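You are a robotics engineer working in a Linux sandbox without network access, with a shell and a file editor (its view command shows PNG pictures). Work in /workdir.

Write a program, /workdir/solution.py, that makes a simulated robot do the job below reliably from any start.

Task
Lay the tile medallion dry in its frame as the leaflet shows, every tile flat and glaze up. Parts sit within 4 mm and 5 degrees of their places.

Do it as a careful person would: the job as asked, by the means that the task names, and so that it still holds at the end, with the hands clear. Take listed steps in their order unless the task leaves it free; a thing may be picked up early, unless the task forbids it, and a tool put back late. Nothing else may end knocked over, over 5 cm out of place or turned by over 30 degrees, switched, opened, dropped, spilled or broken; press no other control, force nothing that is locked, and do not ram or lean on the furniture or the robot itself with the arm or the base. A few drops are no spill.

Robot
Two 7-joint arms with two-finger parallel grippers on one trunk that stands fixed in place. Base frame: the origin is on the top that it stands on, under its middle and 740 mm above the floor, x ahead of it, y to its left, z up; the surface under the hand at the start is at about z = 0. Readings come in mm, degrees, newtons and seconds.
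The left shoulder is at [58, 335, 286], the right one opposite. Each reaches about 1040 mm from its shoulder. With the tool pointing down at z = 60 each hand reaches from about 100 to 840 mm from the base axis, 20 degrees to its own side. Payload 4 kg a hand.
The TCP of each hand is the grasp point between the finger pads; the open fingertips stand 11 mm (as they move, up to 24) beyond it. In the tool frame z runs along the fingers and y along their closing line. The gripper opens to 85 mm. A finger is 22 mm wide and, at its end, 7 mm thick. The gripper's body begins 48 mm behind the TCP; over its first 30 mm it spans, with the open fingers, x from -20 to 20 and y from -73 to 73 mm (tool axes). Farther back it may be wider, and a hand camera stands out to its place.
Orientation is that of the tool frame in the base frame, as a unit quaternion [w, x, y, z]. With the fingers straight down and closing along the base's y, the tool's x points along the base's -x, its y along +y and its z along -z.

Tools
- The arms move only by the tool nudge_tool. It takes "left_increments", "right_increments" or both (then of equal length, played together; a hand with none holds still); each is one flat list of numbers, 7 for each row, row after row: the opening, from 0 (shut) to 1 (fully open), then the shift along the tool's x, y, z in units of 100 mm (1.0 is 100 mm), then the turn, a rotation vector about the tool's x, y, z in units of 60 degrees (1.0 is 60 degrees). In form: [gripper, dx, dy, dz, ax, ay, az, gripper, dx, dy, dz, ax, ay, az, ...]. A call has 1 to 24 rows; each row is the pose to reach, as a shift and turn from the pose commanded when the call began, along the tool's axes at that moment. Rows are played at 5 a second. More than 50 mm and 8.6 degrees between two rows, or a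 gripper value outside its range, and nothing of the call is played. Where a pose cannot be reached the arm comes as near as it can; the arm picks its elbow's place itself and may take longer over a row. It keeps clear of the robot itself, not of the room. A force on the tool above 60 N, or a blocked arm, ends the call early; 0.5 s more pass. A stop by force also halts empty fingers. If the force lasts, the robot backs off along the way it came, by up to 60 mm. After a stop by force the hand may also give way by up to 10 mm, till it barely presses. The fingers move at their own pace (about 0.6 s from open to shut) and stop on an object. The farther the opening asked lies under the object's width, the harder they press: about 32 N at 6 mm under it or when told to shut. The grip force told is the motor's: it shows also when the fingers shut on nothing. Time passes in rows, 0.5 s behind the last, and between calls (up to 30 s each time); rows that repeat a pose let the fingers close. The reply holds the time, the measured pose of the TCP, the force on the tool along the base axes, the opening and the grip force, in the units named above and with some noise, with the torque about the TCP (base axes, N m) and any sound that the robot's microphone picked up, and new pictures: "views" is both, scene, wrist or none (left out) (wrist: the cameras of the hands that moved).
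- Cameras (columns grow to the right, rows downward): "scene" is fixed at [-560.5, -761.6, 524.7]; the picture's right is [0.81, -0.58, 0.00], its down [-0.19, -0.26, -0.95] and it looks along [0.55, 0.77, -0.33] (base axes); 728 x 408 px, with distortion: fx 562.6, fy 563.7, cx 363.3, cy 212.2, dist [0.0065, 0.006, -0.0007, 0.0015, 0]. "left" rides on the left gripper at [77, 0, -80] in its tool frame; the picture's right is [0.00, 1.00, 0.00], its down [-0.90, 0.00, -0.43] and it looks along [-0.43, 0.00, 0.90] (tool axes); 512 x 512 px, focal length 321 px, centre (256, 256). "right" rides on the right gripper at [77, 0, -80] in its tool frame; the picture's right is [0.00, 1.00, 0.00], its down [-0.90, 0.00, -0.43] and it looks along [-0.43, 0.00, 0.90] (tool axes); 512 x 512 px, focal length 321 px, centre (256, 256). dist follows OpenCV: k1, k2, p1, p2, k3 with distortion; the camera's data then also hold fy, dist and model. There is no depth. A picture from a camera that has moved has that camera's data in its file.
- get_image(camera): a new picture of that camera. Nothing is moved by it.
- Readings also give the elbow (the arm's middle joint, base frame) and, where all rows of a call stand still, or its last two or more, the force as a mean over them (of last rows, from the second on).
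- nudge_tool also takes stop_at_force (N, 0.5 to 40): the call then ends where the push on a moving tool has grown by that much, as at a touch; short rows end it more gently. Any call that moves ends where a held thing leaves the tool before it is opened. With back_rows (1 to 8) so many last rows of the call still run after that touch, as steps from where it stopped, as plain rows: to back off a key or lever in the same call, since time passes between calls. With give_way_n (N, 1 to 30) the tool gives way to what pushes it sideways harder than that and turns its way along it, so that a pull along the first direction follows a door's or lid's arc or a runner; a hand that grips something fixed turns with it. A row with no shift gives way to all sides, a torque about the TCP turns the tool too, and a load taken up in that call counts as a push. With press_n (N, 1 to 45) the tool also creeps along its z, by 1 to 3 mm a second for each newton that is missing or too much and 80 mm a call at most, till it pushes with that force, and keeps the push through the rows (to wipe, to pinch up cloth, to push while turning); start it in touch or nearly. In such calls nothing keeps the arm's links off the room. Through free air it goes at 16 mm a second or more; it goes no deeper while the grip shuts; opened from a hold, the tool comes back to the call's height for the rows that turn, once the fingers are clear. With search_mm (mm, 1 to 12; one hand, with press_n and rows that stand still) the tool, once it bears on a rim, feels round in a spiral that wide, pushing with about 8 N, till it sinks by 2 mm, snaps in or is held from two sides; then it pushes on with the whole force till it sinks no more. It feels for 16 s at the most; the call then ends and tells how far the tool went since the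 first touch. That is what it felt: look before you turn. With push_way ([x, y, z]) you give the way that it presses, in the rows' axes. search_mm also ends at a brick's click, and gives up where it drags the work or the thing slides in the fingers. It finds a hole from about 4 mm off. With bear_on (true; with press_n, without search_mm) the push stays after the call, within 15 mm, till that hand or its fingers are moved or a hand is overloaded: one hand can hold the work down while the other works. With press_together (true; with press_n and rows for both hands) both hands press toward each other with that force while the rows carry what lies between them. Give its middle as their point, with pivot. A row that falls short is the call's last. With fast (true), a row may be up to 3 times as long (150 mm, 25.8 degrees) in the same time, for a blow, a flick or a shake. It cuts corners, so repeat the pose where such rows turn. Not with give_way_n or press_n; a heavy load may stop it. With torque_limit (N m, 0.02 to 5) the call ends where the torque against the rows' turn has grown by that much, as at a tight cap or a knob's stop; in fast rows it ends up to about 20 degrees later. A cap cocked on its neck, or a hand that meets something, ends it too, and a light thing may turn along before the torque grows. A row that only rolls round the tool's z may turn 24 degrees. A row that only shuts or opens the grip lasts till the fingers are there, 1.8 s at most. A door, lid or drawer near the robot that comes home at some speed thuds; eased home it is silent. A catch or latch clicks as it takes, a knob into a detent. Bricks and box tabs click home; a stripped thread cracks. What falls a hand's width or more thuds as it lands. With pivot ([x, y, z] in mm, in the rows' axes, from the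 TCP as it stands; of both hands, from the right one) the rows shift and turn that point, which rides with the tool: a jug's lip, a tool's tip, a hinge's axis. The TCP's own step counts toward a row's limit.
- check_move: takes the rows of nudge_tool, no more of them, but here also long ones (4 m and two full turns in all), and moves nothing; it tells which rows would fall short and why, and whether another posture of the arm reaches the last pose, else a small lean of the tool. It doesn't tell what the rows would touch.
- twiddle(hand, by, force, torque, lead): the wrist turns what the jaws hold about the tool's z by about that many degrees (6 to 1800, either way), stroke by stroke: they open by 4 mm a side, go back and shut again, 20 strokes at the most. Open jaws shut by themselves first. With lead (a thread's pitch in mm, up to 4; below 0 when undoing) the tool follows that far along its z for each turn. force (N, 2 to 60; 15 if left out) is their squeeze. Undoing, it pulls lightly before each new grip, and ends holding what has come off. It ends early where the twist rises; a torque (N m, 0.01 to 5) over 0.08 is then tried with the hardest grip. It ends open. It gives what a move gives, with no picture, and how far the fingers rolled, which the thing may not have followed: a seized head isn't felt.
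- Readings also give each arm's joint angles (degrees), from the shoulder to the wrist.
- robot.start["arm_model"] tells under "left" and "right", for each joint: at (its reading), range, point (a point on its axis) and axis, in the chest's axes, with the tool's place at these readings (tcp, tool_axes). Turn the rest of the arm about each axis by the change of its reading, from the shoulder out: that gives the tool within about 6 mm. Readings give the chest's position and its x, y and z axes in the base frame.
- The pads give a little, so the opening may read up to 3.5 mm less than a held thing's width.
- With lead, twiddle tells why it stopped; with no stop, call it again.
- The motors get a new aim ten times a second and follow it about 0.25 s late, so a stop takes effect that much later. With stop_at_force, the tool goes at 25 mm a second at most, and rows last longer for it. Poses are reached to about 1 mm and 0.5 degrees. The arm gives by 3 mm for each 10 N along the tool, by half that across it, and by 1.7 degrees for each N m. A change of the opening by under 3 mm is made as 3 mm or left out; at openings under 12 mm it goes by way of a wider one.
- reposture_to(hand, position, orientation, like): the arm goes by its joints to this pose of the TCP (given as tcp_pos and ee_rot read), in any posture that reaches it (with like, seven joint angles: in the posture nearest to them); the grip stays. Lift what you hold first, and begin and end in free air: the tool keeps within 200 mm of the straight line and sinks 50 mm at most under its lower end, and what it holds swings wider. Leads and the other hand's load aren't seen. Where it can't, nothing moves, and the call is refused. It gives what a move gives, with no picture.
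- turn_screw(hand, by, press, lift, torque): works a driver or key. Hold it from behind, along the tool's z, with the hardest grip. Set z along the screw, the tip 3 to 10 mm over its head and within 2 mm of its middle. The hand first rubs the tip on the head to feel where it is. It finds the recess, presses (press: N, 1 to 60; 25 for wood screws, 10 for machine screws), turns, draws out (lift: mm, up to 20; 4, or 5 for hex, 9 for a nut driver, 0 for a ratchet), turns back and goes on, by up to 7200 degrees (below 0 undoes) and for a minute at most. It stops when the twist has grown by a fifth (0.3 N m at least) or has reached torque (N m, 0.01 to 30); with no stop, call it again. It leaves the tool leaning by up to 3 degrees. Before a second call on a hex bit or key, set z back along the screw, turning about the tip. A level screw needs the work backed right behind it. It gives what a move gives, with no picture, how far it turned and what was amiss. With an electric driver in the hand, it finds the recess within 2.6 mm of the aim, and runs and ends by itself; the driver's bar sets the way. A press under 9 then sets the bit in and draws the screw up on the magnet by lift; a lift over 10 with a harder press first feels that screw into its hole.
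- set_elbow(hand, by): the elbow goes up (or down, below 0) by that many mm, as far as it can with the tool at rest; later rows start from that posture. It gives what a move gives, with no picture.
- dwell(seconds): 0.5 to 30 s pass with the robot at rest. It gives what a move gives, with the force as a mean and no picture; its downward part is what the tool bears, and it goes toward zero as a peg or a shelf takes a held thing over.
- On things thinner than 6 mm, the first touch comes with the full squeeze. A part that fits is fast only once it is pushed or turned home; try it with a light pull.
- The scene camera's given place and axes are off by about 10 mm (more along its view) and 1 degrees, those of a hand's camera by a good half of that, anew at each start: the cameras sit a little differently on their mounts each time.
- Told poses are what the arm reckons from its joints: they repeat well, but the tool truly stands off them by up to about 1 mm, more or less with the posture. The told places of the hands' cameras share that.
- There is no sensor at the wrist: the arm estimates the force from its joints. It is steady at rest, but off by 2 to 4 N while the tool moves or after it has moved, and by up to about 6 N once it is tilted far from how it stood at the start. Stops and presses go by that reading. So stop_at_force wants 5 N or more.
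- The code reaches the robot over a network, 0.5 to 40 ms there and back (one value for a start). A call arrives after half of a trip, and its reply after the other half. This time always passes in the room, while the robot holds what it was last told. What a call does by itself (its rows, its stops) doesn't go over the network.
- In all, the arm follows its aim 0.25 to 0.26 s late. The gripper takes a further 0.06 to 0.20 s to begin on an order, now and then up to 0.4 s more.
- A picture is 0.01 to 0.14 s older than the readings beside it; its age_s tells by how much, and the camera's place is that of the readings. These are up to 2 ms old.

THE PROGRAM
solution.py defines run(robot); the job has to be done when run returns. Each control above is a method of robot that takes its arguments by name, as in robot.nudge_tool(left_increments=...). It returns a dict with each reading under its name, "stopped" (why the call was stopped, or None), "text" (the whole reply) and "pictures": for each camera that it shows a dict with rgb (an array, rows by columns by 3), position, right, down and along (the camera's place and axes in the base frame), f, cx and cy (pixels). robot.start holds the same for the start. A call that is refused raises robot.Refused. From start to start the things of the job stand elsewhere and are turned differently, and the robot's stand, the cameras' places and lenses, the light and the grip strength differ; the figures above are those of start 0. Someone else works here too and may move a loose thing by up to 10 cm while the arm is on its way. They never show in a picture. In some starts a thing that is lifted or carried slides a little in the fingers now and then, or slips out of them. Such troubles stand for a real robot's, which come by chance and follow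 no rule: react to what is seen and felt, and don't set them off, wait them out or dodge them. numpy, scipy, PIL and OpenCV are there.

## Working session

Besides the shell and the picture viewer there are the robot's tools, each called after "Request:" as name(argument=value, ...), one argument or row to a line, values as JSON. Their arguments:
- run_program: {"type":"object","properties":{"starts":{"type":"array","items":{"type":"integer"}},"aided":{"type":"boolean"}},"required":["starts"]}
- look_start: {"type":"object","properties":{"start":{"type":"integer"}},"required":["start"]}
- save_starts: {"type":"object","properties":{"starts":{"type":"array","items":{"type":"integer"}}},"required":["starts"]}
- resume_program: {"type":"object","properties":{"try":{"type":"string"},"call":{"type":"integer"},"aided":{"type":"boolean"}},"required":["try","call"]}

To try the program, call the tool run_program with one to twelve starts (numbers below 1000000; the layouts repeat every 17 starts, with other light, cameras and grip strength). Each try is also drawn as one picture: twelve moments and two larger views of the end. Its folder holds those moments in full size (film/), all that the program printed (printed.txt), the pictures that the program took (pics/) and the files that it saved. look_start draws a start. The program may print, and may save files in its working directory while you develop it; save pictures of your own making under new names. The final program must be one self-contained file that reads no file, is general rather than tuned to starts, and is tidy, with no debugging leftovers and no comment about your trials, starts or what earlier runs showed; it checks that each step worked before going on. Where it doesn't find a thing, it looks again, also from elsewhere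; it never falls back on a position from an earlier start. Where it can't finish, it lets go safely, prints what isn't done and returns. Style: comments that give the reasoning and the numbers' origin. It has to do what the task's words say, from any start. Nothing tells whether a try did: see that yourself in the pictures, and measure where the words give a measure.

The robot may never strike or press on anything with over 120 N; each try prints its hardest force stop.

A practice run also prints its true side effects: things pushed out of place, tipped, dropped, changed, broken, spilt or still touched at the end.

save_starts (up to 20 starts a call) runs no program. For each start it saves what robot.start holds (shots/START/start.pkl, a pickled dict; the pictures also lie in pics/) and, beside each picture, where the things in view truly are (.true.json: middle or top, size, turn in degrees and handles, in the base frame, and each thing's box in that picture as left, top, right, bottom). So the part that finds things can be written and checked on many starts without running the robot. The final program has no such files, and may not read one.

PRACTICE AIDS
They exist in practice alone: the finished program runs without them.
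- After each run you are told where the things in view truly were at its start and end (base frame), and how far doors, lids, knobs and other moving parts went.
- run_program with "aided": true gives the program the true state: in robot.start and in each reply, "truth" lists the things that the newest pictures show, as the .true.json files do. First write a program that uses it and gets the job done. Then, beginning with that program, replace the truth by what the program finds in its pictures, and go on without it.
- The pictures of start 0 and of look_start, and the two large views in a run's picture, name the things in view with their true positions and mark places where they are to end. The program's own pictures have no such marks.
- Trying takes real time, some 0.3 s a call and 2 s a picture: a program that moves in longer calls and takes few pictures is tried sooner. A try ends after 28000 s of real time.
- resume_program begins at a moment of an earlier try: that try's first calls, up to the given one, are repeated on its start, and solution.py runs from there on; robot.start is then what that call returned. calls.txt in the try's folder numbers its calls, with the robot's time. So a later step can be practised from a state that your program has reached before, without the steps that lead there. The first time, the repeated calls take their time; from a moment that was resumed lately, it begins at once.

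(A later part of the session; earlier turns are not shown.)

```bash
cd /workdir && ls && wc -l src/*.py && cat lg2.sh && cat lg.sh && cat build.sh && ls tries 2>/dev/null | tail -20
```

```text
base_lib.py
build.sh
cal0.py
col.py
ex1.py
ex2.py
ex3.py
ex4.py
lg.sh
lg2.sh
lib.py
mont.py
mont2.py
old
patch1.py
patch2.py
patch3.py
patch4.py
pics
runs
shots
show.py
solution.py
src
start0
t1.py
t2.py
t3.py
t_along.py
t_find.py
t_laid.py
t_leaf.py
t_load.py
t_plan.py
t_route.py
t_slide.py
t_survey.py
t_tilt.py
v
   221 src/00_head.py
   479 src/10_vision.py
   378 src/20_arm.py
   176 src/30_bench.py
   227 src/40_plan.py
   557 src/50_job.py
    78 src/dev.py
    30 src/drop.py
  2146 total
# brief log: lg2.sh start [pattern] [n]
sh lg.sh $1 "${2:-survey}" 2000 | grep -v "  laid\|  load\|  feel\|set_elbow\|as far as the arm can row 1$" | sed 's/\] /]/; s/ TRUE /T/' | head -${3:-150} | cut -c1-185
# usage: lg.sh start from-pattern nlines
f=$(ls -d runs/*_start$1 | tail -1)/out.txt
grep -v "   reply: every\|  shift \[" $f | awk -v p="$2" '$0~p{f=1} f' | head -${3:-30} | sed 's/  */ /g; s/; the commanded pose is now the measured one//' | cut -c1-200
cd /workdir; cat src/00_head.py src/10_vision.py src/20_arm.py src/30_bench.py src/40_plan.py src/50_job.py "$@" > solution.py; python3 -c "import ast;ast.parse(open('solution.py').read())"; python3 -m pyflakes solution.py 2>/dev/null | head; wc -l solution.py
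```

```bash
cd /workdir && cat src/00_head.py src/20_arm.py
```

```text
"""Lay the tile medallion dry in its frame, in the order of the leaflet's steps.

Units are mm, degrees and newtons; places are in the base frame unless a comment says otherwise.

The joints of the medallion are about 1 mm wide, which is less than the arms and the cameras are
off. So each hand camera is first calibrated on the frame, heights are felt for with the
fingertips, and a tile is steered to its place by pictures that show it together with the frame.
"""
import itertools
import math
from collections import namedtuple

import cv2
import numpy as np
from scipy.ndimage import gaussian_filter1d
from scipy.optimize import least_squares, linprog
from scipy.spatial.transform import Rotation

# ---------------------------------------------------------------------------------------------
# The kit
# ---------------------------------------------------------------------------------------------

# Length, width, height, and the radius to which the top edges are rounded.
Size = namedtuple("Size", "length width height rounding")
SIZES = {
    "green": Size(99.0, 49.0, 10.0, 1.0),
    "cream": Size(99.0, 49.0, 10.0, 1.0),
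    "star": Size(49.0, 49.0, 10.0, 1.0),
    "pencil": Size(163.0, 13.0, 20.0, 4.0),
}
TOPPLED = Size(163.0, 20.0, 13.0, 3.0)  # a pencil tile on its side

# The frame: half widths of its opening, of its rails' outside and of the board under them, and
# the heights of its floor and of the rails' top over the table.
INNER, OUTER, BOARD = 90.0, 110.0, 113.0
FLOOR, RIM = 12.0, 20.0

# The leaflet's steps 2 to 8. u runs to the right and v toward the rail marked TOP, from the
# frame's middle; turn is the direction of the tile's length. The wall tiles lie on a 50 mm grid
# round the star, and each pencil tile runs into one corner. home is the way, in u and v, to what a
# tile will lie against: the wall tiles laid before it, or for a pencil tile that corner.
Slot = namedtuple("Slot", "name kind u v turn home")
SLOTS = (
    Slot("upper green tile", "green", 25.0, 50.0, 0.0, (0, 0)),
    Slot("star tile", "star", 0.0, 0.0, 90.0, (0, 1)),
    Slot("left cream tile", "cream", -50.0, 25.0, 90.0, (1, 0)),
    Slot("lower green tile", "green", -25.0, -50.0, 0.0, (0, 1)),
    Slot("right cream tile", "cream", 50.0, -25.0, 90.0, (-1, 1)),
    Slot("top pencil tile", "pencil", 7.0, 82.0, 0.0, (1, 1)),
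    Slot("left pencil tile", "pencil", -82.0, 7.0, 90.0, (-1, 1)),
    Slot("bottom pencil tile", "pencil", -7.0, -82.0, 0.0, (-1, -1)),
    Slot("right pencil tile", "pencil", 82.0, -7.0, 90.0, (1, -1)),
)

# The leaflet is an A3 sheet that leans back on a foot.
LEAFLET_WIDTH, LEAFLET_DEPTH, LEAFLET_HEIGHT, LEAFLET_LEAN = 420.0, 193.0, 265.0, 27.0


class Trouble(Exception):
    """A step did not work; the message says what was seen or felt."""


class Bump(Trouble):
    """An arm met something where there should have been free air."""


# ---------------------------------------------------------------------------------------------
# Geometry
# ---------------------------------------------------------------------------------------------

UP = np.array([0.0, 0.0, 1.0])
FINGERS_DOWN = np.diag([-1.0, 1.0, -1.0])


def wrap(angle, period=360.0):
    return (angle + period / 2) % period - period / 2


def ramp(value, zero, one):
    return np.clip((value - zero) / (one - zero), 0.0, 1.0)


def turned(yaw, pitch=0.0, roll=0.0):
    return Rotation.from_euler("ZYX", [yaw, pitch, roll], degrees=True).as_matrix()


class Pose:
    """A place p and axes R (as columns)."""

    def __init__(self, p, R):
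        self.p, self.R = np.array(p, float), np.array(R, float)

    @staticmethod
    def level(x, y, z, yaw):
        return Pose([x, y, z], turned(yaw))

    @staticmethod
    def tool(p, yaw, pitch=0.0, roll=0.0):
        """Fingers down at yaw 0, with the camera on the -x side; pitch swings them toward it."""
        return Pose(p, turned(yaw, pitch, roll) @ FINGERS_DOWN)

    def __mul__(self, other):
        return Pose(self.p + self.R @ other.p, self.R @ other.R)

    def __call__(self, points):
        return np.asarray(points, float) @ self.R.T + self.p

    def inverse(self):
        return Pose(-self.R.T @ self.p, self.R.T)

    def shifted(self, by):
        return Pose(self.p + by, self.R)

    def at_height(self, z):
        return Pose([self.p[0], self.p[1], z], self.R)

    def varied(self, x):
        """Shifted by x[:3] along its own axes and turned about them by the vector x[3:]."""
        return self * Pose(x[:3], Rotation.from_rotvec(x[3:], degrees=True).as_matrix())

    def spun(self, turn):
        return self.varied([0, 0, 0, 0, 0, turn])

    def toward(self, other, share):
        step = self.inverse() * other
        return self.varied(share * np.r_[step.p, Rotation.from_matrix(step.R).as_rotvec(degrees=True)])

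    def flattened(self, z):
        return Pose.level(self.p[0], self.p[1], z, self.yaw)

    @property
    def yaw(self):
        return math.degrees(math.atan2(self.R[1, 0], self.R[0, 0]))

    @property
    def tilt(self):
        return math.degrees(math.acos(min(1.0, abs(self.R[2, 2]))))

    @property
    def tool_angles(self):
        return Rotation.from_matrix(self.R @ FINGERS_DOWN).as_euler("ZYX", degrees=True)


def angle_between(a, b):
    return math.degrees(Rotation.from_matrix(a.R.T @ b.R).magnitude())


def box_corners(xs, ys, zs):
    return np.array(list(itertools.product(xs, ys, zs)), float)


def plan_distance(points, pose, length, width):
    """How far points lie outside a rectangle, seen from above (below 0 inside it)."""
    local = np.abs(pose.flattened(0).inverse()(points)[..., :2]) - [length / 2, width / 2]
    return np.linalg.norm(np.maximum(local, 0), axis=-1) + np.minimum(local.max(-1), 0)


def tip_reach(opening):
    """How far the fingertips stand beyond the TCP: 24 mm shut, 11 mm open, on a 60 mm link."""
    return math.sqrt(60.0 ** 2 - (opening / 2 - 5.0) ** 2) - 35.8


def finger_points(opening):
    """In the tool's axes: the pads' corners, the fingers' backs, and the links behind them."""
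    gap, tip = opening / 2, tip_reach(opening)
    one = np.vstack([box_corners((-11, 0, 11), (gap, gap + 7), (tip, tip - 15)),
                     box_corners((-9, 9), (gap + 14,), (tip - 6,)),
                     box_corners((-20, 0, 20), (gap + 20, gap + 38), (tip - 38,))])
    return np.vstack([one, one * [1, -1, 1]])


def tip_height(tool, opening):
    return tool(finger_points(opening))[:, 2].min()


def place_all(poses, points):
    """The same points carried by each of many poses."""
    P, R = np.array([pose.p for pose in poses]), np.array([pose.R for pose in poses])
    return P[:, None] + np.einsum("nij,kj->nki", R, points)


class Tile:
    """A tile as last seen. Its pose is the middle of the face that it lies on, with x along its length.

    A pencil tile that has fallen may have rolled: roll is 90 on its side and 180 with its glaze down.
    """

    def __init__(self, kind, pose, score=1.0, roll=0):
        self.kind, self.pose, self.score, self.roll = kind, pose, score, roll
        self.period = 90 if kind == "star" else 180  # the turn that leaves it looking the same
        self.fallen = False  # it has slipped from the fingers, and may lie on anything
        self.vague = False  # its colour shows, but its edges could not be measured

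    @property
    def size(self):
        return TOPPLED if self.roll == 90 else SIZES[self.kind]

    def at(self, pose):
        return Tile(self.kind, pose, self.score, self.roll)

    def moved(self, by):
        return self.at(by * self.pose)

    def offset(self, pose):
        """How far it is from a pose, seen from above, in mm and in degrees."""
        return np.linalg.norm((self.pose.p - pose.p)[:2]), abs(wrap(self.pose.yaw - pose.yaw, self.period))

    def footprint(self, margin, step):
        """Points that cover its underside and a margin round it, in its own axes."""
        xs, ys = (np.linspace(-half, half, math.ceil(2 * half / step) + 1)
                  for half in (self.size.length / 2 + margin, self.size.width / 2 + margin))
        return box_corners(xs, ys, (0,))

    def corners(self):
        length, width, height, _ = self.size
        return self.pose(box_corners((-length / 2, length / 2), (-width / 2, width / 2), (0, height)))

    def distance(self, points):
        return plan_distance(points, self.pose, self.size.length, self.size.width)


# ---------------------------------------------------------------------------------------------
# The arms
# ---------------------------------------------------------------------------------------------

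FULL_OPENING = 85.0
# The force reading wanders by up to 4 N in motion; a touch has to stand out from that.
TOUCH_FORCE = 6.0
# Nothing low stands higher than a laid pencil tile, at 32 mm.
PASSING_HEIGHT = 40.0

# Balls that cover a hand behind its fingers, as x, y, z and radius in the tool's axes: knuckles,
# palm, camera with its bracket, and the wrist up to its joint.
HAND_BALLS = np.array([
    (0, 48, -50, 22), (0, -48, -50, 22), (0, 0, -85, 42), (0, 0, -130, 42), (80, 0, -92, 30), (50, 0, -115, 25),
    (50, 0, -165, 35), (0, 0, -180, 42), (0, 0, -240, 45), (0, 0, -305, 52)], float)
# The fingers' corners, open and shut.
FINGER_CORNERS = np.vstack([box_corners((-11, 11), (-50, 50), (11, -15)), box_corners((-11, 11), (0,), (24,))])
LINK_RADIUS = 48.0
# The mast between the arms: a foot of 100 mm across with a plate on it, and a pole that leans back.
MAST_BALLS = np.array([(0, 0, 20, 52), (0, 0, 65, 52), (-10, 0, 130, 30), (-25, 0, 200, 30),
                       (-45, 0, 290, 30), (-65, 0, 380, 30), (-85, 0, 470, 30)], float)


class Body:
    """The robot with its latest readings, and what its arms have to keep clear of."""

    def __init__(self, robot):
        self.robot = robot
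        self.reading = dict(robot.start)
        self.leaflet = None
        self.table = None
        self.arms = {hand: Arm(self, hand) for hand in ("left", "right")}

    def call(self, control, **arguments):
        try:
            reply = getattr(self.robot, control)(**arguments)
        except self.robot.Refused as refusal:
            raise Trouble(f"{control} was refused: {refusal}")
        self.reading.update(reply)
        return reply

    def other(self, arm):
        return self.arms["left" if arm.hand == "right" else "right"]

    def clearance(self, points, own=None):
        """How far points are from the mast, the leaflet and the arms' pedestals.

        Each arm but own is taken to be at rest, with its upper arm standing over its pedestal.
        """
        gaps = [np.min(np.linalg.norm(points[..., None, :] - MAST_BALLS[:, :3], axis=-1) - MAST_BALLS[:, 3], -1)]
        for arm in self.arms.values():
            off = points - arm.shoulder
            over = np.maximum(off[..., 2] - (0 if arm is own else arm.upper), 0)
            gaps.append(np.hypot(np.linalg.norm(off[..., :2], axis=-1), over) - LINK_RADIUS)
        if self.leaflet is not None:
            x, y, z = np.moveaxis(self.leaflet.inverse()(points), -1, 0)
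            lean = math.radians(LEAFLET_LEAN)
            before = np.maximum(x * math.cos(lean) + z * math.sin(lean), z - LEAFLET_HEIGHT)
            before = np.maximum(before, -LEAFLET_DEPTH - x)
            beside = np.abs(y) - LEAFLET_WIDTH / 2
            # 8 mm are taken off for the error of its measured place.
            gaps.append(np.hypot(np.maximum(before, 0), np.maximum(beside, 0)) - 8)
        return np.min(gaps, 0)


class Arm:
    """One arm: what it can reach with its elbow up, and how it gets there."""

    def __init__(self, body, hand):
        self.body, self.hand = body, hand
        start = body.robot.start
        model = start["arm_model"][hand]
        chest = Pose(start["chest position"], np.array(start["chest axes"]).T)
        joints = chest(model["point"])
        self.shoulder = np.array([joints[0, 0], joints[0, 1], joints[1, 2]])
        self.upper = np.linalg.norm(joints[3] - joints[1])
        self.fore = np.linalg.norm(joints[5] - joints[3])
        self.wrist_to_tcp = np.linalg.norm(chest(model["tcp"]) - joints[5])
        self.sense = np.sign(model["axis"][0][2])  # joints 1, 3, 5 and 7 count mirrored on the two arms
        self.outward = np.sign(self.shoulder[1])
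        self.aim = self.pose  # the commanded pose, from which rows are counted
        self.asked_opening = self.opening
        self.load = None  # the tile in the fingers, with its pose in the tool's axes
        self.shunned = []  # tool poses at which something went wrong
        self.camera = Camera(start["pictures"][hand], self.pose)

    @property
    def pose(self):
        w, x, y, z = self.body.reading[self.hand + "_ee_rot"]
        return Pose(self.body.reading[self.hand + "_tcp_pos"], Rotation.from_quat([x, y, z, w]).as_matrix())

    @property
    def opening(self):
        return self.body.reading[self.hand + "_opening"]

    def look(self):
        reply = self.body.call("get_image", camera=self.hand)
        return View(self.camera, reply["pictures"][self.hand], self.opening)

    # ----- what can be reached

    def heading(self, p):
        return math.degrees(math.atan2(p[1] - self.shoulder[1], p[0] - self.shoulder[0]))

    def awkwardness(self, p):
        """How far a point is from the middle of the arm's reach."""
        return abs(np.linalg.norm((p - self.shoulder)[:2]) - 480)

    def posture(self, poses):
        """Joint angles, elbows, wrists and reaches for tool poses, with the elbow straight up."""
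        P, R = np.array([pose.p for pose in poses]), np.array([pose.R for pose in poses])
        along = R[:, :, 2]
        wrist = P - self.wrist_to_tcp * along
        span = wrist - self.shoulder
        reach, out = np.linalg.norm(span, axis=1), np.hypot(span[:, 0], span[:, 1])
        radial = span * [1, 1, 0] / out[:, None]
        bend = np.arccos(np.clip((reach ** 2 - self.upper ** 2 - self.fore ** 2) / (2 * self.upper * self.fore), -1, 1))
        lean = np.arctan2(out, span[:, 2]) - np.arctan2(self.fore * np.sin(bend), self.upper + self.fore * np.cos(bend))
        elbow = self.shoulder + self.upper * (radial * np.sin(lean)[:, None] + UP * np.cos(lean)[:, None])
        forearm = radial * np.sin(lean + bend)[:, None] + UP * np.cos(lean + bend)[:, None]
        hinge = np.cross(forearm, along)

        def about(axis, a, b):
            return np.arctan2(np.sum(np.cross(a, b) * axis, 1), np.sum(a * b, 1))

        angles = np.degrees(np.stack([
            self.sense * np.arctan2(span[:, 1], span[:, 0]), lean, 0 * lean, bend,
            -self.sense * about(forearm, np.cross(UP, radial), hinge),
            np.arccos(np.clip(np.sum(forearm * along, 1), -1, 1)),
            -self.sense * about(along, -hinge, R[:, :, 1])], 1))
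        return angles, elbow, wrist, reach

    def gaps(self, poses, load=None):
        """For each tool pose, how near hand, forearm or load come to anything tall."""
        _, elbow, wrist, _ = self.posture(poses)
        hand = place_all(poses, HAND_BALLS[:, :3])
        forearm = wrist[:, None] + (elbow - wrist)[:, None] * np.linspace(0.2, 0.8, 4)[:, None]
        small = FINGER_CORNERS if load is None else np.vstack([FINGER_CORNERS, load.corners(), load.pose.p])
        return np.min([np.min(self.body.clearance(hand, self) - HAND_BALLS[:, 3], 1),
                       np.min(self.body.clearance(forearm, self), 1) - LINK_RADIUS,
                       np.min(self.body.clearance(place_all(poses, small), self), 1)], 0)

    def strain(self, poses, passing=False, load=None):
        """For each tool pose 0 if it is easy, more near a limit, and infinity if it cannot be had.

        Poses that are only passed through may come a little nearer to the limits.
        """
        angles, _, wrist, reach = self.posture(poses)
        hand = place_all(poses, HAND_BALLS[:, :3])
        gap = np.minimum(self.gaps(poses, load), np.min(hand[..., 2] - HAND_BALLS[:, 3], 1) - RIM)
        # Joint 4 ends at a reach of 243 mm and the arm is straight at 735 mm. Near its limits, and
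        # from about 140 degrees of joint 7 on, the arm swings its elbow aside by itself.
        give = 1.0 if passing else 0.0
        roll = np.abs(angles[:, 6])
        possible = ((reach > 264 - 6 * give) & (reach < 722 + 5 * give) & (gap > 6 - 5 * give)
                    & (roll < 160 + 8 * give) & (np.abs(angles[:, 0]) < 160) & (np.abs(angles[:, 4]) < 160)
                    & (angles[:, 5] > 20 - 8 * give) & (angles[:, 5] < 110 + 4 * give)
                    & (np.linalg.norm((wrist - self.shoulder)[:, :2], axis=1) > 100))
        strain = (ramp(reach, 310, 264) ** 2 + ramp(reach, 680, 722) ** 2 + 2 * ramp(roll, 105, 160) ** 2
                  + 2 * ramp(gap, 35, 6) ** 2 + ramp(angles[:, 5], 35, 20))
        if self.body.table is not None:  # beyond the table's edge there may be a wall
            strain += 2 * np.any(~self.body.table.holds(hand) & (hand[..., 0] > self.shoulder[0]), 1)
        for pose in self.shunned:
            strain += 3 * (np.linalg.norm(hand - pose(HAND_BALLS[:, :3]), axis=-1).mean(1) < 28)
        return np.where(possible, strain, math.inf)

    def route(self, start, goal, load=None):
        """Tool poses from start to goal, round the shoulder and as low as can be, or None."""
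        ends = np.array([[self.heading(pose.p), np.linalg.norm((pose.p - self.shoulder)[:2]), pose.p[2],
                          *pose.tool_angles] for pose in (start, goal)])
        # Of the ways round that lead to the goal's yaw, only one keeps joint 7 within its range.
        roll = -self.sense * np.diff(self.posture([start, goal])[0][:, 6])[0]
        sweep = ends[1, 0] - ends[0, 0] - roll
        ends[1, 3] = ends[0, 3] + sweep + wrap(ends[1, 3] - ends[0, 3] - sweep)
        detours = itertools.product((0, 40, 90, 170, 300), (0, 50, -50, 110, -110, 180, -220))
        best, least = None, math.inf
        for cost, rise, bulge in sorted((4 * rise + abs(bulge), rise, bulge) for rise, bulge in detours):
            if cost >= least:
                break
            s = np.linspace(0, 1, 121)[:, None]
            track = ends[0] + s * (ends[1] - ends[0])
            track[:, 1:3] += np.minimum(1, 1.4 * np.sin(np.pi * s)) * [bulge, rise]
            heading = np.radians(track[:, 0])
            P = np.c_[self.shoulder[:2] + track[:, 1:2] * np.c_[np.cos(heading), np.sin(heading)], track[:, 2]]
            R = Rotation.from_euler("ZYX", track[:, 3:], degrees=True).as_matrix() @ FINGERS_DOWN
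            poses = [Pose(*pair) for pair in zip(P, R)]
            if (np.isfinite(self.strain(poses[3:], True, load)).all()
                    and np.abs(np.diff(self.posture(poses)[0], axis=0)).max() < 20):
                cost += self.hazard(poses, load)
                if cost < least:
                    best, least = poses, cost
        return best

    def hazard(self, track, load):
        """What it costs, in mm of detour, to pass near something or to carry a tile near the table's edge."""
        P, gaps = np.array([pose.p for pose in track]), self.gaps(track, load)
        # An arm in motion lags and cuts corners, so away from its ends a track should keep 40 mm clear.
        wanted = np.min([gaps[end] + np.linalg.norm(P - P[end], axis=1) / 4 for end in (0, -1)], 0).clip(max=40)
        hazard = 30 * np.max(wanted - gaps)
        if load is not None:
            hazard += 300 * ~self.body.table.holds(P[:, None] + box_corners((-40, 40), (-40, 40), (0,))).all()
        return hazard

    def viewpoint(self, point, distance, yaw, pitch=0.0, aside=0.0):
        """A tool pose, as like the wished one as may be, whose camera sees a point over the fingers."""
        poses, costs = [], []
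        for turn, lean, farther in itertools.product((0, 25, -25, 50, -50, 90, -90, 135, -135),
                                                     (0, 15, -15, 30, -30, 45), (1.0, 1.25, 1.6)):
            tool = Pose.tool([0, 0, 0], yaw + turn, pitch + lean)
            camera = tool * self.camera.mount
            poses.append(tool.shifted(point - camera.p - distance * farther * camera.R @ [aside, -0.2, 1]))
            costs.append(abs(turn) / 50 + abs(lean) / 30 + 2 * (farther - 1) if poses[-1].p[2] > 80 else math.inf)
        costs = costs + self.strain(poses)
        return next(filter(self.can_visit, [poses[i] for i in np.argsort(costs)[:6] if np.isfinite(costs[i])]), None)

    # ----- moving

    def rows(self, poses, opening):
        rows, turn = [], np.zeros(3)
        for pose in poses:
            step = self.aim.inverse() * pose
            # Beyond half a turn, the rotation vector has to go on growing instead of flipping over.
            short = Rotation.from_matrix(step.R).as_rotvec(degrees=True)
            long = short * (1 - 360 / max(np.linalg.norm(short), 1e-6))
            turn = long if np.linalg.norm(long - turn) < np.linalg.norm(short - turn) else short
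            rows += [min(opening / FULL_OPENING, 1.0), *step.p / 100, *turn / 60]
        return {self.hand + "_increments": [float(value) for value in rows]}

    def follow(self, track, stride=30.0, **options):
        """Move through the poses of track in rows of about stride mm. Returns why it stopped, or None."""
        track = [self.aim] + list(track)
        lengths = [max(np.linalg.norm(b.p - a.p) / stride, angle_between(a, b) / 6.5, 1e-6)
                   for a, b in zip(track, track[1:])]
        marks = np.r_[0, np.cumsum(lengths)]
        poses = []
        for mark in np.linspace(0, marks[-1], math.ceil(marks[-1]) + 1)[1:]:
            i = min(np.searchsorted(marks, mark) - 1, len(lengths) - 1)
            poses.append(track[i].toward(track[i + 1], (mark - marks[i]) / lengths[i]))
        # The last pose is repeated so that the arm has settled when it is read. Calls are kept to
        # 20 rows, which is well short of half a turn.
        poses.append(poses[-1])
        for first in range(0, len(poses), 20):
            part = poses[first:first + 20]
            reply = self.body.call("nudge_tool", **self.rows(part, self.asked_opening), **options)
            self.aim, now = part[-1], self.pose
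            if reply["stopped"]:
                nearest = min(part, key=lambda pose: np.linalg.norm(pose.p - now.p) + 3 * angle_between(pose, now))
                self.aim = Pose(now.p, nearest.R if angle_between(nearest, now) < 1 else now.R)
                return reply["stopped"]
            missed = np.linalg.norm(now.p - self.aim.p), angle_between(now, self.aim)
            if missed[0] > 8 or missed[1] > 4:
                self.aim = now
                raise Trouble(f"the {self.hand} arm fell {missed[0]:.0f} mm and {missed[1]:.0f} degrees short")
        return None

    def move(self, *track, stride=30.0):
        """Move through free air, where any stop is trouble."""
        stopped = self.follow(track, stride)
        now = self.pose
        if not stopped and (np.linalg.norm(now.p - self.aim.p) > 1.8 or angle_between(now, self.aim) > 1.0):
            self.aim = now  # the reckoned aim has drifted from the robot's own
            stopped = self.follow(track[-1:], stride)
        self.raise_if(stopped)

    def raise_if(self, stopped):
        if stopped:
            raise (Trouble if "left the tool" in stopped else Bump)(f"the {self.hand} arm was stopped ({stopped})")

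    def trim(self, goal):
        """Make a small move as exactly as can be. The joints stick till their aim is about 1 mm off."""
        for _ in range(3):
            self.raise_if(self.follow([goal], 5.0))
            if np.linalg.norm(self.pose.p - goal.p) < 0.7 and angle_between(self.pose, goal) < 0.45:
                return
            self.aim = self.aim.toward(self.pose, 0.5)

    def rise(self, by):
        if by > 0:
            self.move(self.aim.shifted(UP * by), stride=12.0)

    def clear_up(self, height=PASSING_HEIGHT):
        """Rise till the fingers and their load can pass over everything on the table."""
        lowest = tip_height(self.aim, self.opening)
        if self.load is not None:
            lowest = min(lowest, self.aim(self.load.corners())[:, 2].min())
        self.rise(height - lowest)

    def feel(self, goal):
        """Move straight toward goal until something is touched; tells whether it was.

        A touch that comes early is tried once more, since the force reading may have misled.
        """
        for _ in range(2):
            stopped = self.follow([goal], 4.0, stop_at_force=TOUCH_FORCE)
            if not stopped or not self.holds_load() or np.linalg.norm(self.pose.p - goal.p) < 5.5:
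                break
        return bool(stopped)

    def holds_load(self):
        """False if there should be a tile in the fingers, but they are not as far apart as it is wide."""
        return self.load is None or self.opening > SIZES[self.load.kind].width - 4

    def set_fingers(self, opening):
        """Open or shut, with a second of rest: 0.6 s for the way and up to 0.6 s of delay."""
        self.asked_opening = max(opening, 0.0)
        self.body.call("nudge_tool", **self.rows([self.aim] * 5, self.asked_opening))

    def falls_short(self, track):
        """Whether the robot's own check, which knows its body best, objects to a track."""
        return "would fall short" in self.body.call("check_move", **self.rows(track, self.asked_opening))["text"]

    def can_visit(self, goal, *onward):
        """Whether the empty hand can travel to goal and go on through more poses. The arms make ready for it."""
        self.body.other(self).park()
        track = self.set_out(goal)
        return track is not None and not self.falls_short(track[::15] + list(onward))

    def swing(self, goal):
        """Go to a pose by the joints, ending with the elbow up. The hand may stray on the way."""
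        x, y, z, w = Rotation.from_matrix(goal.R).as_quat()
        reply = self.body.call("reposture_to", hand=self.hand, position=[float(c) for c in goal.p],
                               orientation=[float(c) for c in (w, x, y, z)],
                               like=[float(angle) for angle in self.posture([goal])[0][0]])
        self.aim = self.pose if reply["stopped"] else goal
        self.raise_if(reply["stopped"])

    def overlook(self, heading, radius, pitch):
        """A pose well above the leaflet, with the camera outward; heading counts to the arm's own side."""
        heading *= self.outward
        return Pose.tool(self.shoulder * [1, 1, 0] + turned(heading) @ [radius, 0, 420.0], heading + 180, pitch)

    @property
    def rest(self):
        return self.overlook(40, 300, 0)

    def elbow_astray(self):
        return np.linalg.norm(self.posture([self.pose])[1][0] - self.body.reading[self.hand + "_elbow"]) > 90

    def park(self):
        if np.linalg.norm(self.aim.p - self.rest.p) < 5 and not self.elbow_astray():
            return
        self.clear_up()
        track = None if self.elbow_astray() else self.route(self.aim, self.rest, self.load)
        if track:
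            self.move(*track, stride=40.0)
            return
        # Back out along the fingers and go up, out of the way of all that a swing might meet.
        start = self.aim.varied([0, 0, -40, 0, 0, 0]) if self.aim.p[2] < 150 else self.aim
        inward = (self.shoulder - start.p) * [1, 1, 0]
        inward *= max(0.0, 1 - 520 / np.linalg.norm(inward))
        self.move(start, start.shifted(inward).at_height(max(start.p[2], 400.0)))
        self.swing(self.rest)

    def set_out(self, goal):
        """Get to where a route to goal begins, and return that route or None."""
        self.clear_up()
        if self.load is None and self.elbow_astray():
            self.park()
        track = self.route(self.aim, goal, self.load)
        if track is None and self.load is None:
            self.park()
            track = self.route(self.aim, goal)
        return track

    def travel(self, goal, alone=True):
        """Go to a pose in free air; if alone, the other arm is put out of the way first."""
        if alone:
            self.body.other(self).park()
        try:
            track = self.set_out(goal)
            if track is None:
                raise Trouble(f"the {self.hand} arm has no way to {goal.p.round()}")
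            self.move(*track, stride=40.0 if self.load is None else 25.0)
        except Trouble:
            self.shunned.append(goal)
            raise
        if self.elbow_astray():
            self.body.call("set_elbow", hand=self.hand, by=300.0)
```

```bash
cd /workdir && cat src/30_bench.py src/40_plan.py
```

```text
# ---------------------------------------------------------------------------------------------
# What lies on the table
# ---------------------------------------------------------------------------------------------

# Spreads for fit_tile: a tile that lies on something known can only slide and spin.
LYING = (5.0, 5.0, 0.3, 0.1, 0.1, 4.0)


class Bench:
    """The frame and the tiles, as last seen."""

    def __init__(self, body, frame):
        self.body, self.frame = body, frame
        self.loose, self.laid = [], {}
        self.mirages = []  # tiles that a closer look did not bear out

    def place(self, slot):
        return self.frame * Pose.level(slot.u, slot.v, FLOOR, slot.turn)

    def blocks(self, but=None):
        """Pose, length, width and height of all that lies about."""
        rails = [self.frame.spun(turn).varied([0, (INNER + OUTER) / 2, 0, 0, 0, 0]) for turn in (0, 90, 180, 270)]
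        return ([(self.frame, 2 * BOARD, 2 * BOARD, FLOOR)] + [(rail, 2 * OUTER, OUTER - INNER, RIM) for rail in rails]
                + [(tile.pose, *tile.size[:3]) for tile in (*self.loose, *self.laid.values()) if tile is not but])

    def ground(self, points, margin=0.0, but=None):
        """The height of what is under points, or within a margin beside them."""
        return np.max([np.where(plan_distance(points, pose, length, width) < margin, pose.p[2] + height, 0.0)
                       for pose, length, width, height in self.blocks(but)], 0)

    def gap(self, points, but=None):
        """How far points are from the frame and from the tiles (below 0 inside them)."""
        gaps = []
        for pose, *extent in self.blocks(but):
            local = np.abs(pose.inverse()(points) - UP * extent[2] / 2) - np.array(extent) / 2
            gaps.append(np.linalg.norm(np.maximum(local, 0), axis=-1) + np.minimum(local.max(-1), 0))
        return np.min(gaps, 0)

    def on_frame(self, tile):
        return plan_distance(tile.pose(tile.footprint(-2, 8)), self.frame, 2 * OUTER, 2 * OUTER).min() < 0

    def resting(self, tile, pose, margin, but=None):
        """The pose in which a tile comes to rest when let down at pose: the lowest for its middle."""
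        local = tile.footprint(margin, 3)
        under = self.ground(pose.flattened(0)(local), but=but or tile)
        if np.ptp(under) < 0.5:
            return pose.flattened(under.max())
        z, along, across = linprog([1, 0, 0], A_ub=-np.c_[np.ones(len(local)), local[:, :2]], b_ub=-under,
                                   bounds=[(None, None), (-0.6, 0.6), (-0.6, 0.6)]).x
        return Pose([*pose.p[:2], z], turned(pose.yaw, *np.degrees(np.arctan([-along, across]))))

    def slides(self, tile, goal):
        """Whether a tile can be slid straight to goal without having to climb onto anything."""
        start = tile.pose.flattened(0)
        goal = Pose.level(*goal.p[:2], 0, start.yaw + wrap(goal.yaw - start.yaw, tile.period))
        heights = [self.resting(tile, start.toward(goal, share), -2.0).p[2] for share in np.linspace(0, 1, 9)]
        return np.diff(heights).max() < 0.3

    # ----- looking for tiles

    def search(self, view, kind, grid):
        points = grid.points(0)
        allowed = self.body.table.holds(points)
        if self.body.leaflet is not None:  # its drawings look like tiles
            sheet = self.body.leaflet.varied([0, 0, 0, 0, -LEAFLET_LEAN, 0]).inverse()
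            eye, local = sheet(view.pose.p), sheet(points + UP * 10)
            crossing = eye + (local - eye) * (eye[0] / (eye[0] - local[..., :1] + 1e-9))
            allowed &= ~((eye[0] * local[..., 0] < 0) & (np.abs(crossing[..., 1]) < LEAFLET_WIDTH / 2)
                         & (crossing[..., 2] < LEAFLET_HEIGHT / math.cos(math.radians(LEAFLET_LEAN))))
        laid = [np.vstack([tile.pose(tile.footprint(2, 200) + UP * z) for z in (0, tile.size.height)])
                for tile in self.laid.values() if tile.kind == kind]
        # A tile on the frame lies on its floor, on its rails or on other tiles: 12 to 22 mm up.
        ground = np.where(plan_distance(points, self.frame, 2 * BOARD, 2 * BOARD) < 0, 18.0, 0.0)
        return find_tiles(view, kind, grid, ground, allowed, laid)

    @staticmethod
    def clash(tile, others):
        """Whether a tile is only another sighting of one of the others."""
        points = tile.pose(tile.footprint(-2, 6))
        return any(np.mean(other.distance(points) < (12 if other.kind == tile.kind else 0)) > 0.4 for other in others)

    def take_stock(self, views):
        """List the loose tiles anew, from pictures of the whole table."""
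        grid = work_area(2.0)
        found = [tile for view in views for kind in SIZES for tile in self.search(view, kind, grid)]
        self.loose = []
        for tile in sorted(found, key=lambda tile: -tile.score):
            wanted = sum(slot.kind == tile.kind and slot not in self.laid for slot in SLOTS)
            if (sum(other.kind == tile.kind for other in self.loose) < wanted and not self.clash(tile, self.loose)
                    and not (tile.score < 0.8 and self.clash(tile, self.mirages))):
                self.loose.append(tile)

    def measure(self, view, tile, pose):
        """Fit a tile's edges from a rough pose, on whatever is there. Returns it so, and the fit's quality."""
        def fitted(roll, margin):
            guess = Tile(tile.kind, pose, roll=roll)
            for reach in (7.0, 3.0):
                guess.pose = guess.pose.flattened(0)
                if margin is not None:
                    guess.pose = self.resting(guess, guess.pose, margin, tile)
                fit = fit_tile(view, guess, LYING, reach)
                guess.pose = fit.pose
            if shows_underside(view, guess):
                guess.roll = 180
            # Seen from aside, a pencil tile is about as wide standing as lying: a change needs good grounds.
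            return guess, quality(fit) - 0.12 * (roll != tile.roll % 180)

        # Whether it rests on an edge that it barely reaches cannot be told from above, so try both.
        margins = (-2.0, 0.5) if self.on_frame(tile.at(pose)) else (None, -2.0)
        rolls = (0, 90) if tile.kind == "pencil" else (0,)
        return max(itertools.starmap(fitted, itertools.product(rolls, margins)), key=lambda result: result[1])

    def find_again(self, view, tile):
        """Bring a loose tile's pose up to date from a close picture; tells whether it shows there."""
        # It may have been moved by 100 mm, and half a pencil tile reaches 82 mm farther.
        grid = Grid(tile.pose.p[:2] - 210, tile.pose.p[:2] + 210, 1.5)
        others = [other for other in self.loose if other is not tile and other.kind == tile.kind]
        found = [seen for seen in self.search(view, tile.kind, grid) if not self.clash(seen, others)]
        if not found:
            return False
        seen = max(found, key=lambda seen: seen.score - np.linalg.norm(seen.pose.p - tile.pose.p) / 400)
        measured, fitness = self.measure(view, tile, seen.pose)
        tile.vague, tile.score = fitness < 0.65, 1.0
        if tile.vague:
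            tile.pose = self.resting(tile, seen.pose, -2.0)
        else:
            tile.pose, tile.roll = measured.pose, measured.roll
        return True

    # ----- measuring against the frame

    def frame_shift(self, view, load=None):
        """What carries the frame's pose to where one picture shows it, or None if it does not.

        An arm stands off its readings by up to 1 mm, which changes with its posture.
        """
        hidden = [self.proud_part(tile) for tile in self.laid.values()]
        if load is not None:
            hidden.append(view.tool(load.corners()))
        fit = fit_outline(view, "wood", self.frame, FRAME_OUTLINE, (1.2, 1.2, 0.3, 0.15, 0.15, 0.6), 3.5, hidden)
        return fit.pose * self.frame.inverse() if mean_support(fit) > 0.35 else None

    @staticmethod
    def proud_part(tile):
        """The corners of what shows of a laid tile over the rails."""
        return np.maximum(tile.corners(), [-math.inf, -math.inf, RIM])

    def check_laid(self, view, slots):
        """Measure laid tiles against the frame; returns the slots whose tiles did not show flat and glaze up."""
        shift = self.frame_shift(view)
        if shift is None:
            return list(slots)
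        unseen = []
        for slot in slots:
            tile = self.laid[slot].moved(shift)
            taller = [shift(self.proud_part(other)) for other in self.laid.values()
                      if other.size.height > tile.size.height]
            fit = fit_tile(view, tile, LYING, 4.0, taller)
            shows = quality(fit) > 0.6
            if slot.kind == "pencil":
                # It was felt into its slot, and brown against brown measures no better than that.
                stayed = fit_tile(view, tile, (0.3, 0.3, 0.1, 0.1, 0.1, 0.2), 2.0)
                if mean_support(stayed) > max(0.35, quality(fit) - 0.4):
                    fit, shows = stayed, True
                shows &= not shows_underside(view, tile.at(fit.pose))
            else:
                # Perched on a neighbour or a rail, a corner is 8 to 10 mm high, which perspective shows.
                free = fit_tile(view, tile.at(fit.pose), (3, 3, 3, 6, 6, 3), 4.0, taller)
                shows &= tile.at(free.pose).corners()[:, 2].max() < FLOOR + tile.size.height + 4.5
            if shows:
                self.laid[slot].pose = (shift.inverse() * fit.pose).flattened(FLOOR)
            else:
                unseen.append(slot)
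        return unseen


# ---------------------------------------------------------------------------------------------
# Choosing a tile, a hand and a grip
# ---------------------------------------------------------------------------------------------

class Grip:
    """A way to take a tile by its long sides, as tool poses in the tile's axes.

    along is the place on its length and foot the height of the fingertips' lowest corner over its
    underside. pitch leans the hand along the tile, which gains reach. skew turns the jaws off the
    tile's direction, so that it swings into line as they shut. They come down wider by slack.
    """

    def __init__(self, size, along, foot, pitch=0.0, skew=0.0, slack=14.0, cost=0.0):
        sine, cosine = math.sin(math.radians(pitch)), math.cos(math.radians(pitch))
        # A steeply leaning pad touches the tile round its lowest corner only.
        lead = -11 * cosine * np.sign(pitch) * ramp(abs(pitch), 10, 35)
        tips = Pose.tool([lead, 0, foot + 11 * abs(sine)], 0, pitch)
        tool = tips.varied([0, 0, -tip_reach(size.width), 0, 0, 0])
        self.taking, self.holding = Pose.level(along, 0, 0, skew) * tool, Pose.level(along, 0, 0, 0) * tool
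        askew = math.radians(abs(skew))
        span = (size.width + (14 + 1.2 * size.height) * math.sin(askew)) / math.cos(askew)
        self.opening = min(span + slack, FULL_OPENING)
        self.skew = skew
        self.cost = cost + (skew / 20) ** 2


def laying_grips(size):
    """Grips that can go into the frame, where the fingers must stay over the wall tiles' tops.

    A wall tile is held by its upper 5 mm, and a pencil tile by the 9 mm that will stand out. Both
    ends of that show in the hand's camera if it is held 8 mm off its middle; from more than 40 mm
    off, the hand would not feel the far end stay on a rail.
    """
    foot, middle, spare = (11.0, 8.0, 32.0) if size == SIZES["pencil"] else (5.0, 0.0, size.length / 2 - 18)
    return [Grip(size, middle + share * spare, foot, pitch, cost=(share * spare / 40) ** 2 + (pitch / 9) ** 2)
            for share, pitch in itertools.product((0, 0.3, -0.3, 0.6, -0.6, 1, -1), (0, 5, -5, 10, -10))]


def fetching_grips(tile):
    """Deep grips, for bringing a tile out from where it is hard to get at, and shallow ones for tight spots."""
    size = tile.size
    # A rolled pencil tile is to be handed over, so most of it should stand out, away from the camera.
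    best = -32.0 if tile.roll else 0.0
    places = np.linspace(-1, 1, 5) * (size.length / 2 - 18)
    grips = [Grip(size, along, 2.0, pitch, skew, cost=((along - best) / 40) ** 2 + (pitch / 35) ** 2)
             for along, pitch, skew in itertools.product(places, (0, 12, -12, 24, -24, 35, 45, 54),
                                                         (0, 12, -12, 24, -24, 34, -34))]
    grips += [Grip(size, along, foot, slack=slack, cost=((along - best) / 40) ** 2 + 0.5 + 3 / slack)
              for along, foot, slack in itertools.product(places, (2.0, 0.55 * size.height), (14.0, 5.0))]
    if tile.vague:  # wide jaws forgive a wrong place
        for grip in grips:
            grip.cost += 2
        grips += [Grip(size, along, 2.0, slack=26.0, cost=(along / 40) ** 2) for along in places]
    return grips


# Take tile, which lies at pose, and put it at goal: in the frame if final, else on the table.
Plan = namedtuple("Plan", "cost arm tile pose grip goal final")
# The tool poses of the two hands as one takes a rolled pencil tile over, and the taker's grip.
Meeting = namedtuple("Meeting", "giving taking holding")

# What it costs to put a tile down on the way, in the units of Arm.strain.
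RELAY_COST = 3.0
# How far a hand stands back before and after a handover.
STANDOFF = (0.0, 0.0, -70.0, 0.0, 0.0, 0.0)


class Planner:
    def __init__(self, body, bench):
        self.body, self.bench = body, bench
        self.arms = list(body.arms.values())

    @staticmethod
    def reach_costs(arm, tools, load=None):
        above = [tool.shifted(UP * PASSING_HEIGHT) for tool in tools]
        return arm.strain(tools, load=load) + 0.3 * arm.strain(above, load=load)

    def pick_costs(self, arm, tile, grips, pose=None):
        """For each grip the cost of taking a tile with it, and the tile's pose that it goes with."""
        poses = [(pose or tile.pose).spun(turn) for turn in range(0, 360, tile.period)]
        costs = np.array([self.reach_costs(arm, [pose * grip.taking for grip in grips]) for pose in poses])
        for i, j in zip(*np.nonzero(np.isfinite(costs))):
            tool, grip = poses[i] * grips[j].taking, grips[j]
            points = tool(np.vstack([finger_points(grip.opening), finger_points(tile.size.width)]))
            if grip.skew:
                points = np.vstack([points, (tool * grip.holding.inverse())(tile.footprint(0, 12) + UP * 5)])
            room = min(self.bench.gap(points, but=tile).min(), self.body.clearance(points).min())
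            costs[i, j] += grip.cost + 1.5 * ramp(room, 6, 0.5) if room > 0.5 and points[:, 2].min() > 0.5 else math.inf
        return costs.min(0) + 5 * max(0.0, 0.9 - tile.score), [poses[i] for i in costs.argmin(0)]

    def laying_costs(self, arm, slot, grips):
        poses = [self.bench.place(slot).spun(turn) for turn in (0, 180)]
        costs = np.array([self.reach_costs(arm, [pose * grip.holding for grip in grips]) for pose in poses])
        return costs.min(0), [poses[i] for i in costs.argmin(0)]

    def free_places(self, tile):
        """Level poses at which a tile would lie on the table with room for the fingers round it."""
        spots = work_area(30.0).points(0).reshape(-1, 3)
        spots = spots[self.body.table.holds(spots) & (self.bench.gap(spots + UP * 5, but=tile) > 30)]
        poses = [Pose.level(x, y, 0, yaw) for x, y, _ in spots for yaw in range(0, 180, 30)]
        if not poses:
            return []
        points = place_all(poses, tile.footprint(0, 25) + UP * 5)
        free = ((self.bench.gap(points, but=tile).min(1) > 28) & (self.body.clearance(points).min(1) > 50)
                & self.body.table.holds(place_all(poses, tile.footprint(50, 300))).all(1))
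        return [pose.spun(turn) for pose in itertools.compress(poses, free) for turn in (0, 180)]

    def place_to_spare(self, arm):
        """The nearest free place to which an arm can bring the tile that it holds."""
        held = arm.load.moved(arm.aim)
        places = self.free_places(held)
        tools = [place * arm.load.pose.inverse() for place in places]
        costs = (self.reach_costs(arm, tools) if places else np.zeros(0)) + [
            np.linalg.norm(place.p - held.pose.p) / 200 + angle_between(place, held.pose) / 90 for place in places]
        for i in np.argsort(costs)[:20]:
            if np.isfinite(costs[i]) and arm.route(arm.aim, tools[i].shifted(UP * PASSING_HEIGHT), arm.load):
                return places[i]
        raise Trouble("there is no free place within reach")

    def direct_plans(self, slot, tiles):
        grips = laying_grips(SIZES[slot.kind])
        for arm in self.arms:
            laying, goals = self.laying_costs(arm, slot, grips)
            for tile in tiles:
                if tile.kind == slot.kind and not tile.roll and not tile.vague:
                    picking, poses = self.pick_costs(arm, tile, grips)
                    for cost, pose, grip, goal in zip(picking + laying, poses, grips, goals):
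                        yield Plan(cost + np.linalg.norm(goal.p - pose.p) / 1500, arm, tile, pose, grip, goal, True)

    def relay_plans(self, tile):
        """Plans to put a tile down where one of the hands can take it on into the frame."""
        places = self.free_places(tile)
        if not places:
            return
        slot = next(slot for slot in SLOTS if slot.kind == tile.kind and slot not in self.bench.laid)
        laying = laying_grips(SIZES[tile.kind])
        onward = np.full(len(places) // 2, math.inf)
        for arm in self.arms:
            best = np.min(self.laying_costs(arm, slot, laying)[0] + [grip.cost for grip in laying])
            costs = self.reach_costs(arm, [place * laying[0].holding for place in places])
            onward = np.minimum(onward, best + 2 * costs.reshape(-1, 2).min(1))
        onward = np.repeat(onward, 2) + [np.linalg.norm(place.p - tile.pose.p) / 600 for place in places]
        grips = fetching_grips(tile)
        for arm in self.arms:
            picking, poses = self.pick_costs(arm, tile, grips)
            for i in np.argsort(picking)[:3]:
                if np.isfinite(picking[i]):
                    turns = np.array([abs(wrap(place.yaw - poses[i].yaw)) / 400 for place in places])
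                    costs = onward + turns + self.reach_costs(arm, [place * grips[i].holding for place in places])
                    for j in np.argsort(costs)[:8]:
                        yield Plan(RELAY_COST + picking[i] + costs[j], arm, tile, poses[i], grips[i], places[j], False)

    @staticmethod
    def carrying_route(plan):
        start = (plan.pose * plan.grip.taking).shifted(UP * max(PASSING_HEIGHT - plan.pose.p[2], 15))
        goal = plan.goal.at_height(PASSING_HEIGHT) * plan.grip.holding
        return plan.arm.route(start, goal, plan.tile.at(plan.grip.holding.inverse()))

    def first_passable(self, plans):
        plans = sorted((plan for plan in plans if np.isfinite(plan.cost)), key=lambda plan: plan.cost)
        return next(filter(self.carrying_route, plans[:40]), None)

    def plan(self, slot, tiles):
        """The cheapest way to bring one of the tiles into a slot or nearer to it, or None."""
        best = self.first_passable(self.direct_plans(slot, tiles))
        if best is None or best.cost > RELAY_COST:
            relays = [plan for tile in tiles for plan in self.relay_plans(tile)]
            best = self.first_passable(relays + ([best] if best else []))
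        return best

    def approved_plan(self, slot, tile):
        """The cheapest plan for a tile to which the robot's own check has no objection, or None."""
        for _ in range(8):
            plan = self.plan(slot, [tile])
            if plan is None:
                break
            arm, carrying = plan.arm, self.carrying_route(plan)
            taking, leaving = plan.pose * plan.grip.taking, plan.goal * plan.grip.holding
            if arm.can_visit(carrying[0], taking, *carrying[::12], leaving):
                return plan
            arm.shunned.append(leaving if arm.can_visit(carrying[0], taking) else taking)
        return None

    def way_out(self, tile):
        """The nearest place to which a tile can be slid so that the fingers have room beside it, or None."""
        grips = laying_grips(tile.size)
        for distance, direction in itertools.product((15, 30, 50), range(0, 360, 30)):
            goal = self.bench.resting(tile, tile.pose.shifted(turned(direction) @ [distance, 0, 0]), -2.0)
            if (self.bench.slides(tile, goal) and self.body.table.holds(goal(tile.footprint(0, 300))).all()
                    and self.body.clearance(goal(tile.footprint(0, 25))).min() > 0
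                    and any(self.pick_costs(arm, tile, grips, goal)[0].min() < 5 for arm in self.arms)):
                return goal
        return None

    def meeting(self, giver):
        """Where the other hand can take a rolled pencil tile by its two free faces, or None.

        What was the tile's y will then point up. The hands stand at right angles to each other,
        each leaning about 45 degrees to its own side.
        """
        taker, held = self.body.other(giver), giver.load.pose.inverse()
        size = SIZES["pencil"] if giver.load.roll == 90 else TOPPLED
        upright = Pose([0, -size.height / 2, size.width / 2], turned(0, 0, -90))
        # 80 mm between the two hands' fingers leave 40 mm between their knuckles.
        along = np.clip(held.p[0] - math.copysign(80, held.p[0]), -62, 62)
        ahead = 180 if giver.outward > 0 else 0
        poses = [Pose([x, y, z], turned(ahead + yaw, 0, lean)) for x, y, z, yaw, lean in itertools.product(
            range(200, 700, 60), range(-240, 241, 60), (85, 140, 210), (0, 20, -20, 40, -40, 60, -60), (45, 35, 55))]
        P = np.array([pose.p for pose in poses])
        costs = self.reach_costs(giver, [pose * held for pose in poses], giver.load)
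        # Should the tile slip, it had best not fall far, nor onto anything.
        costs += P[:, 2] / 70 + 0.7 * (self.bench.gap(P * [1, 1, 0]) < 40) + 9 * ~self.body.table.holds(P)
        choices = []
        for turn in (0, 180):
            holding = Pose.level(along, 0, 0, turn) * Grip(size, 0, 0.3 * size.height).holding
            apart = np.linalg.norm(held(HAND_BALLS[:, :3])[:, None] - (upright * holding)(HAND_BALLS[:, :3]), axis=-1)
            apart = np.min(apart - HAND_BALLS[:, 3] - HAND_BALLS[:, 3:])
            tools = [pose * upright * holding for pose in poses]
            total = costs + self.reach_costs(taker, tools) + 2 * ramp(apart, 35, 5)
            choices += [(total[i], Meeting(poses[i] * held, tools[i], holding)) for i in np.argsort(total)[:15]]
        for cost, meeting in sorted(choices, key=lambda choice: choice[0]):
            if (np.isfinite(cost) and giver.route(giver.aim, meeting.giving.varied(STANDOFF), giver.load)
                    and taker.route(taker.rest, meeting.taking.varied(STANDOFF))):
                return meeting
        return None
```

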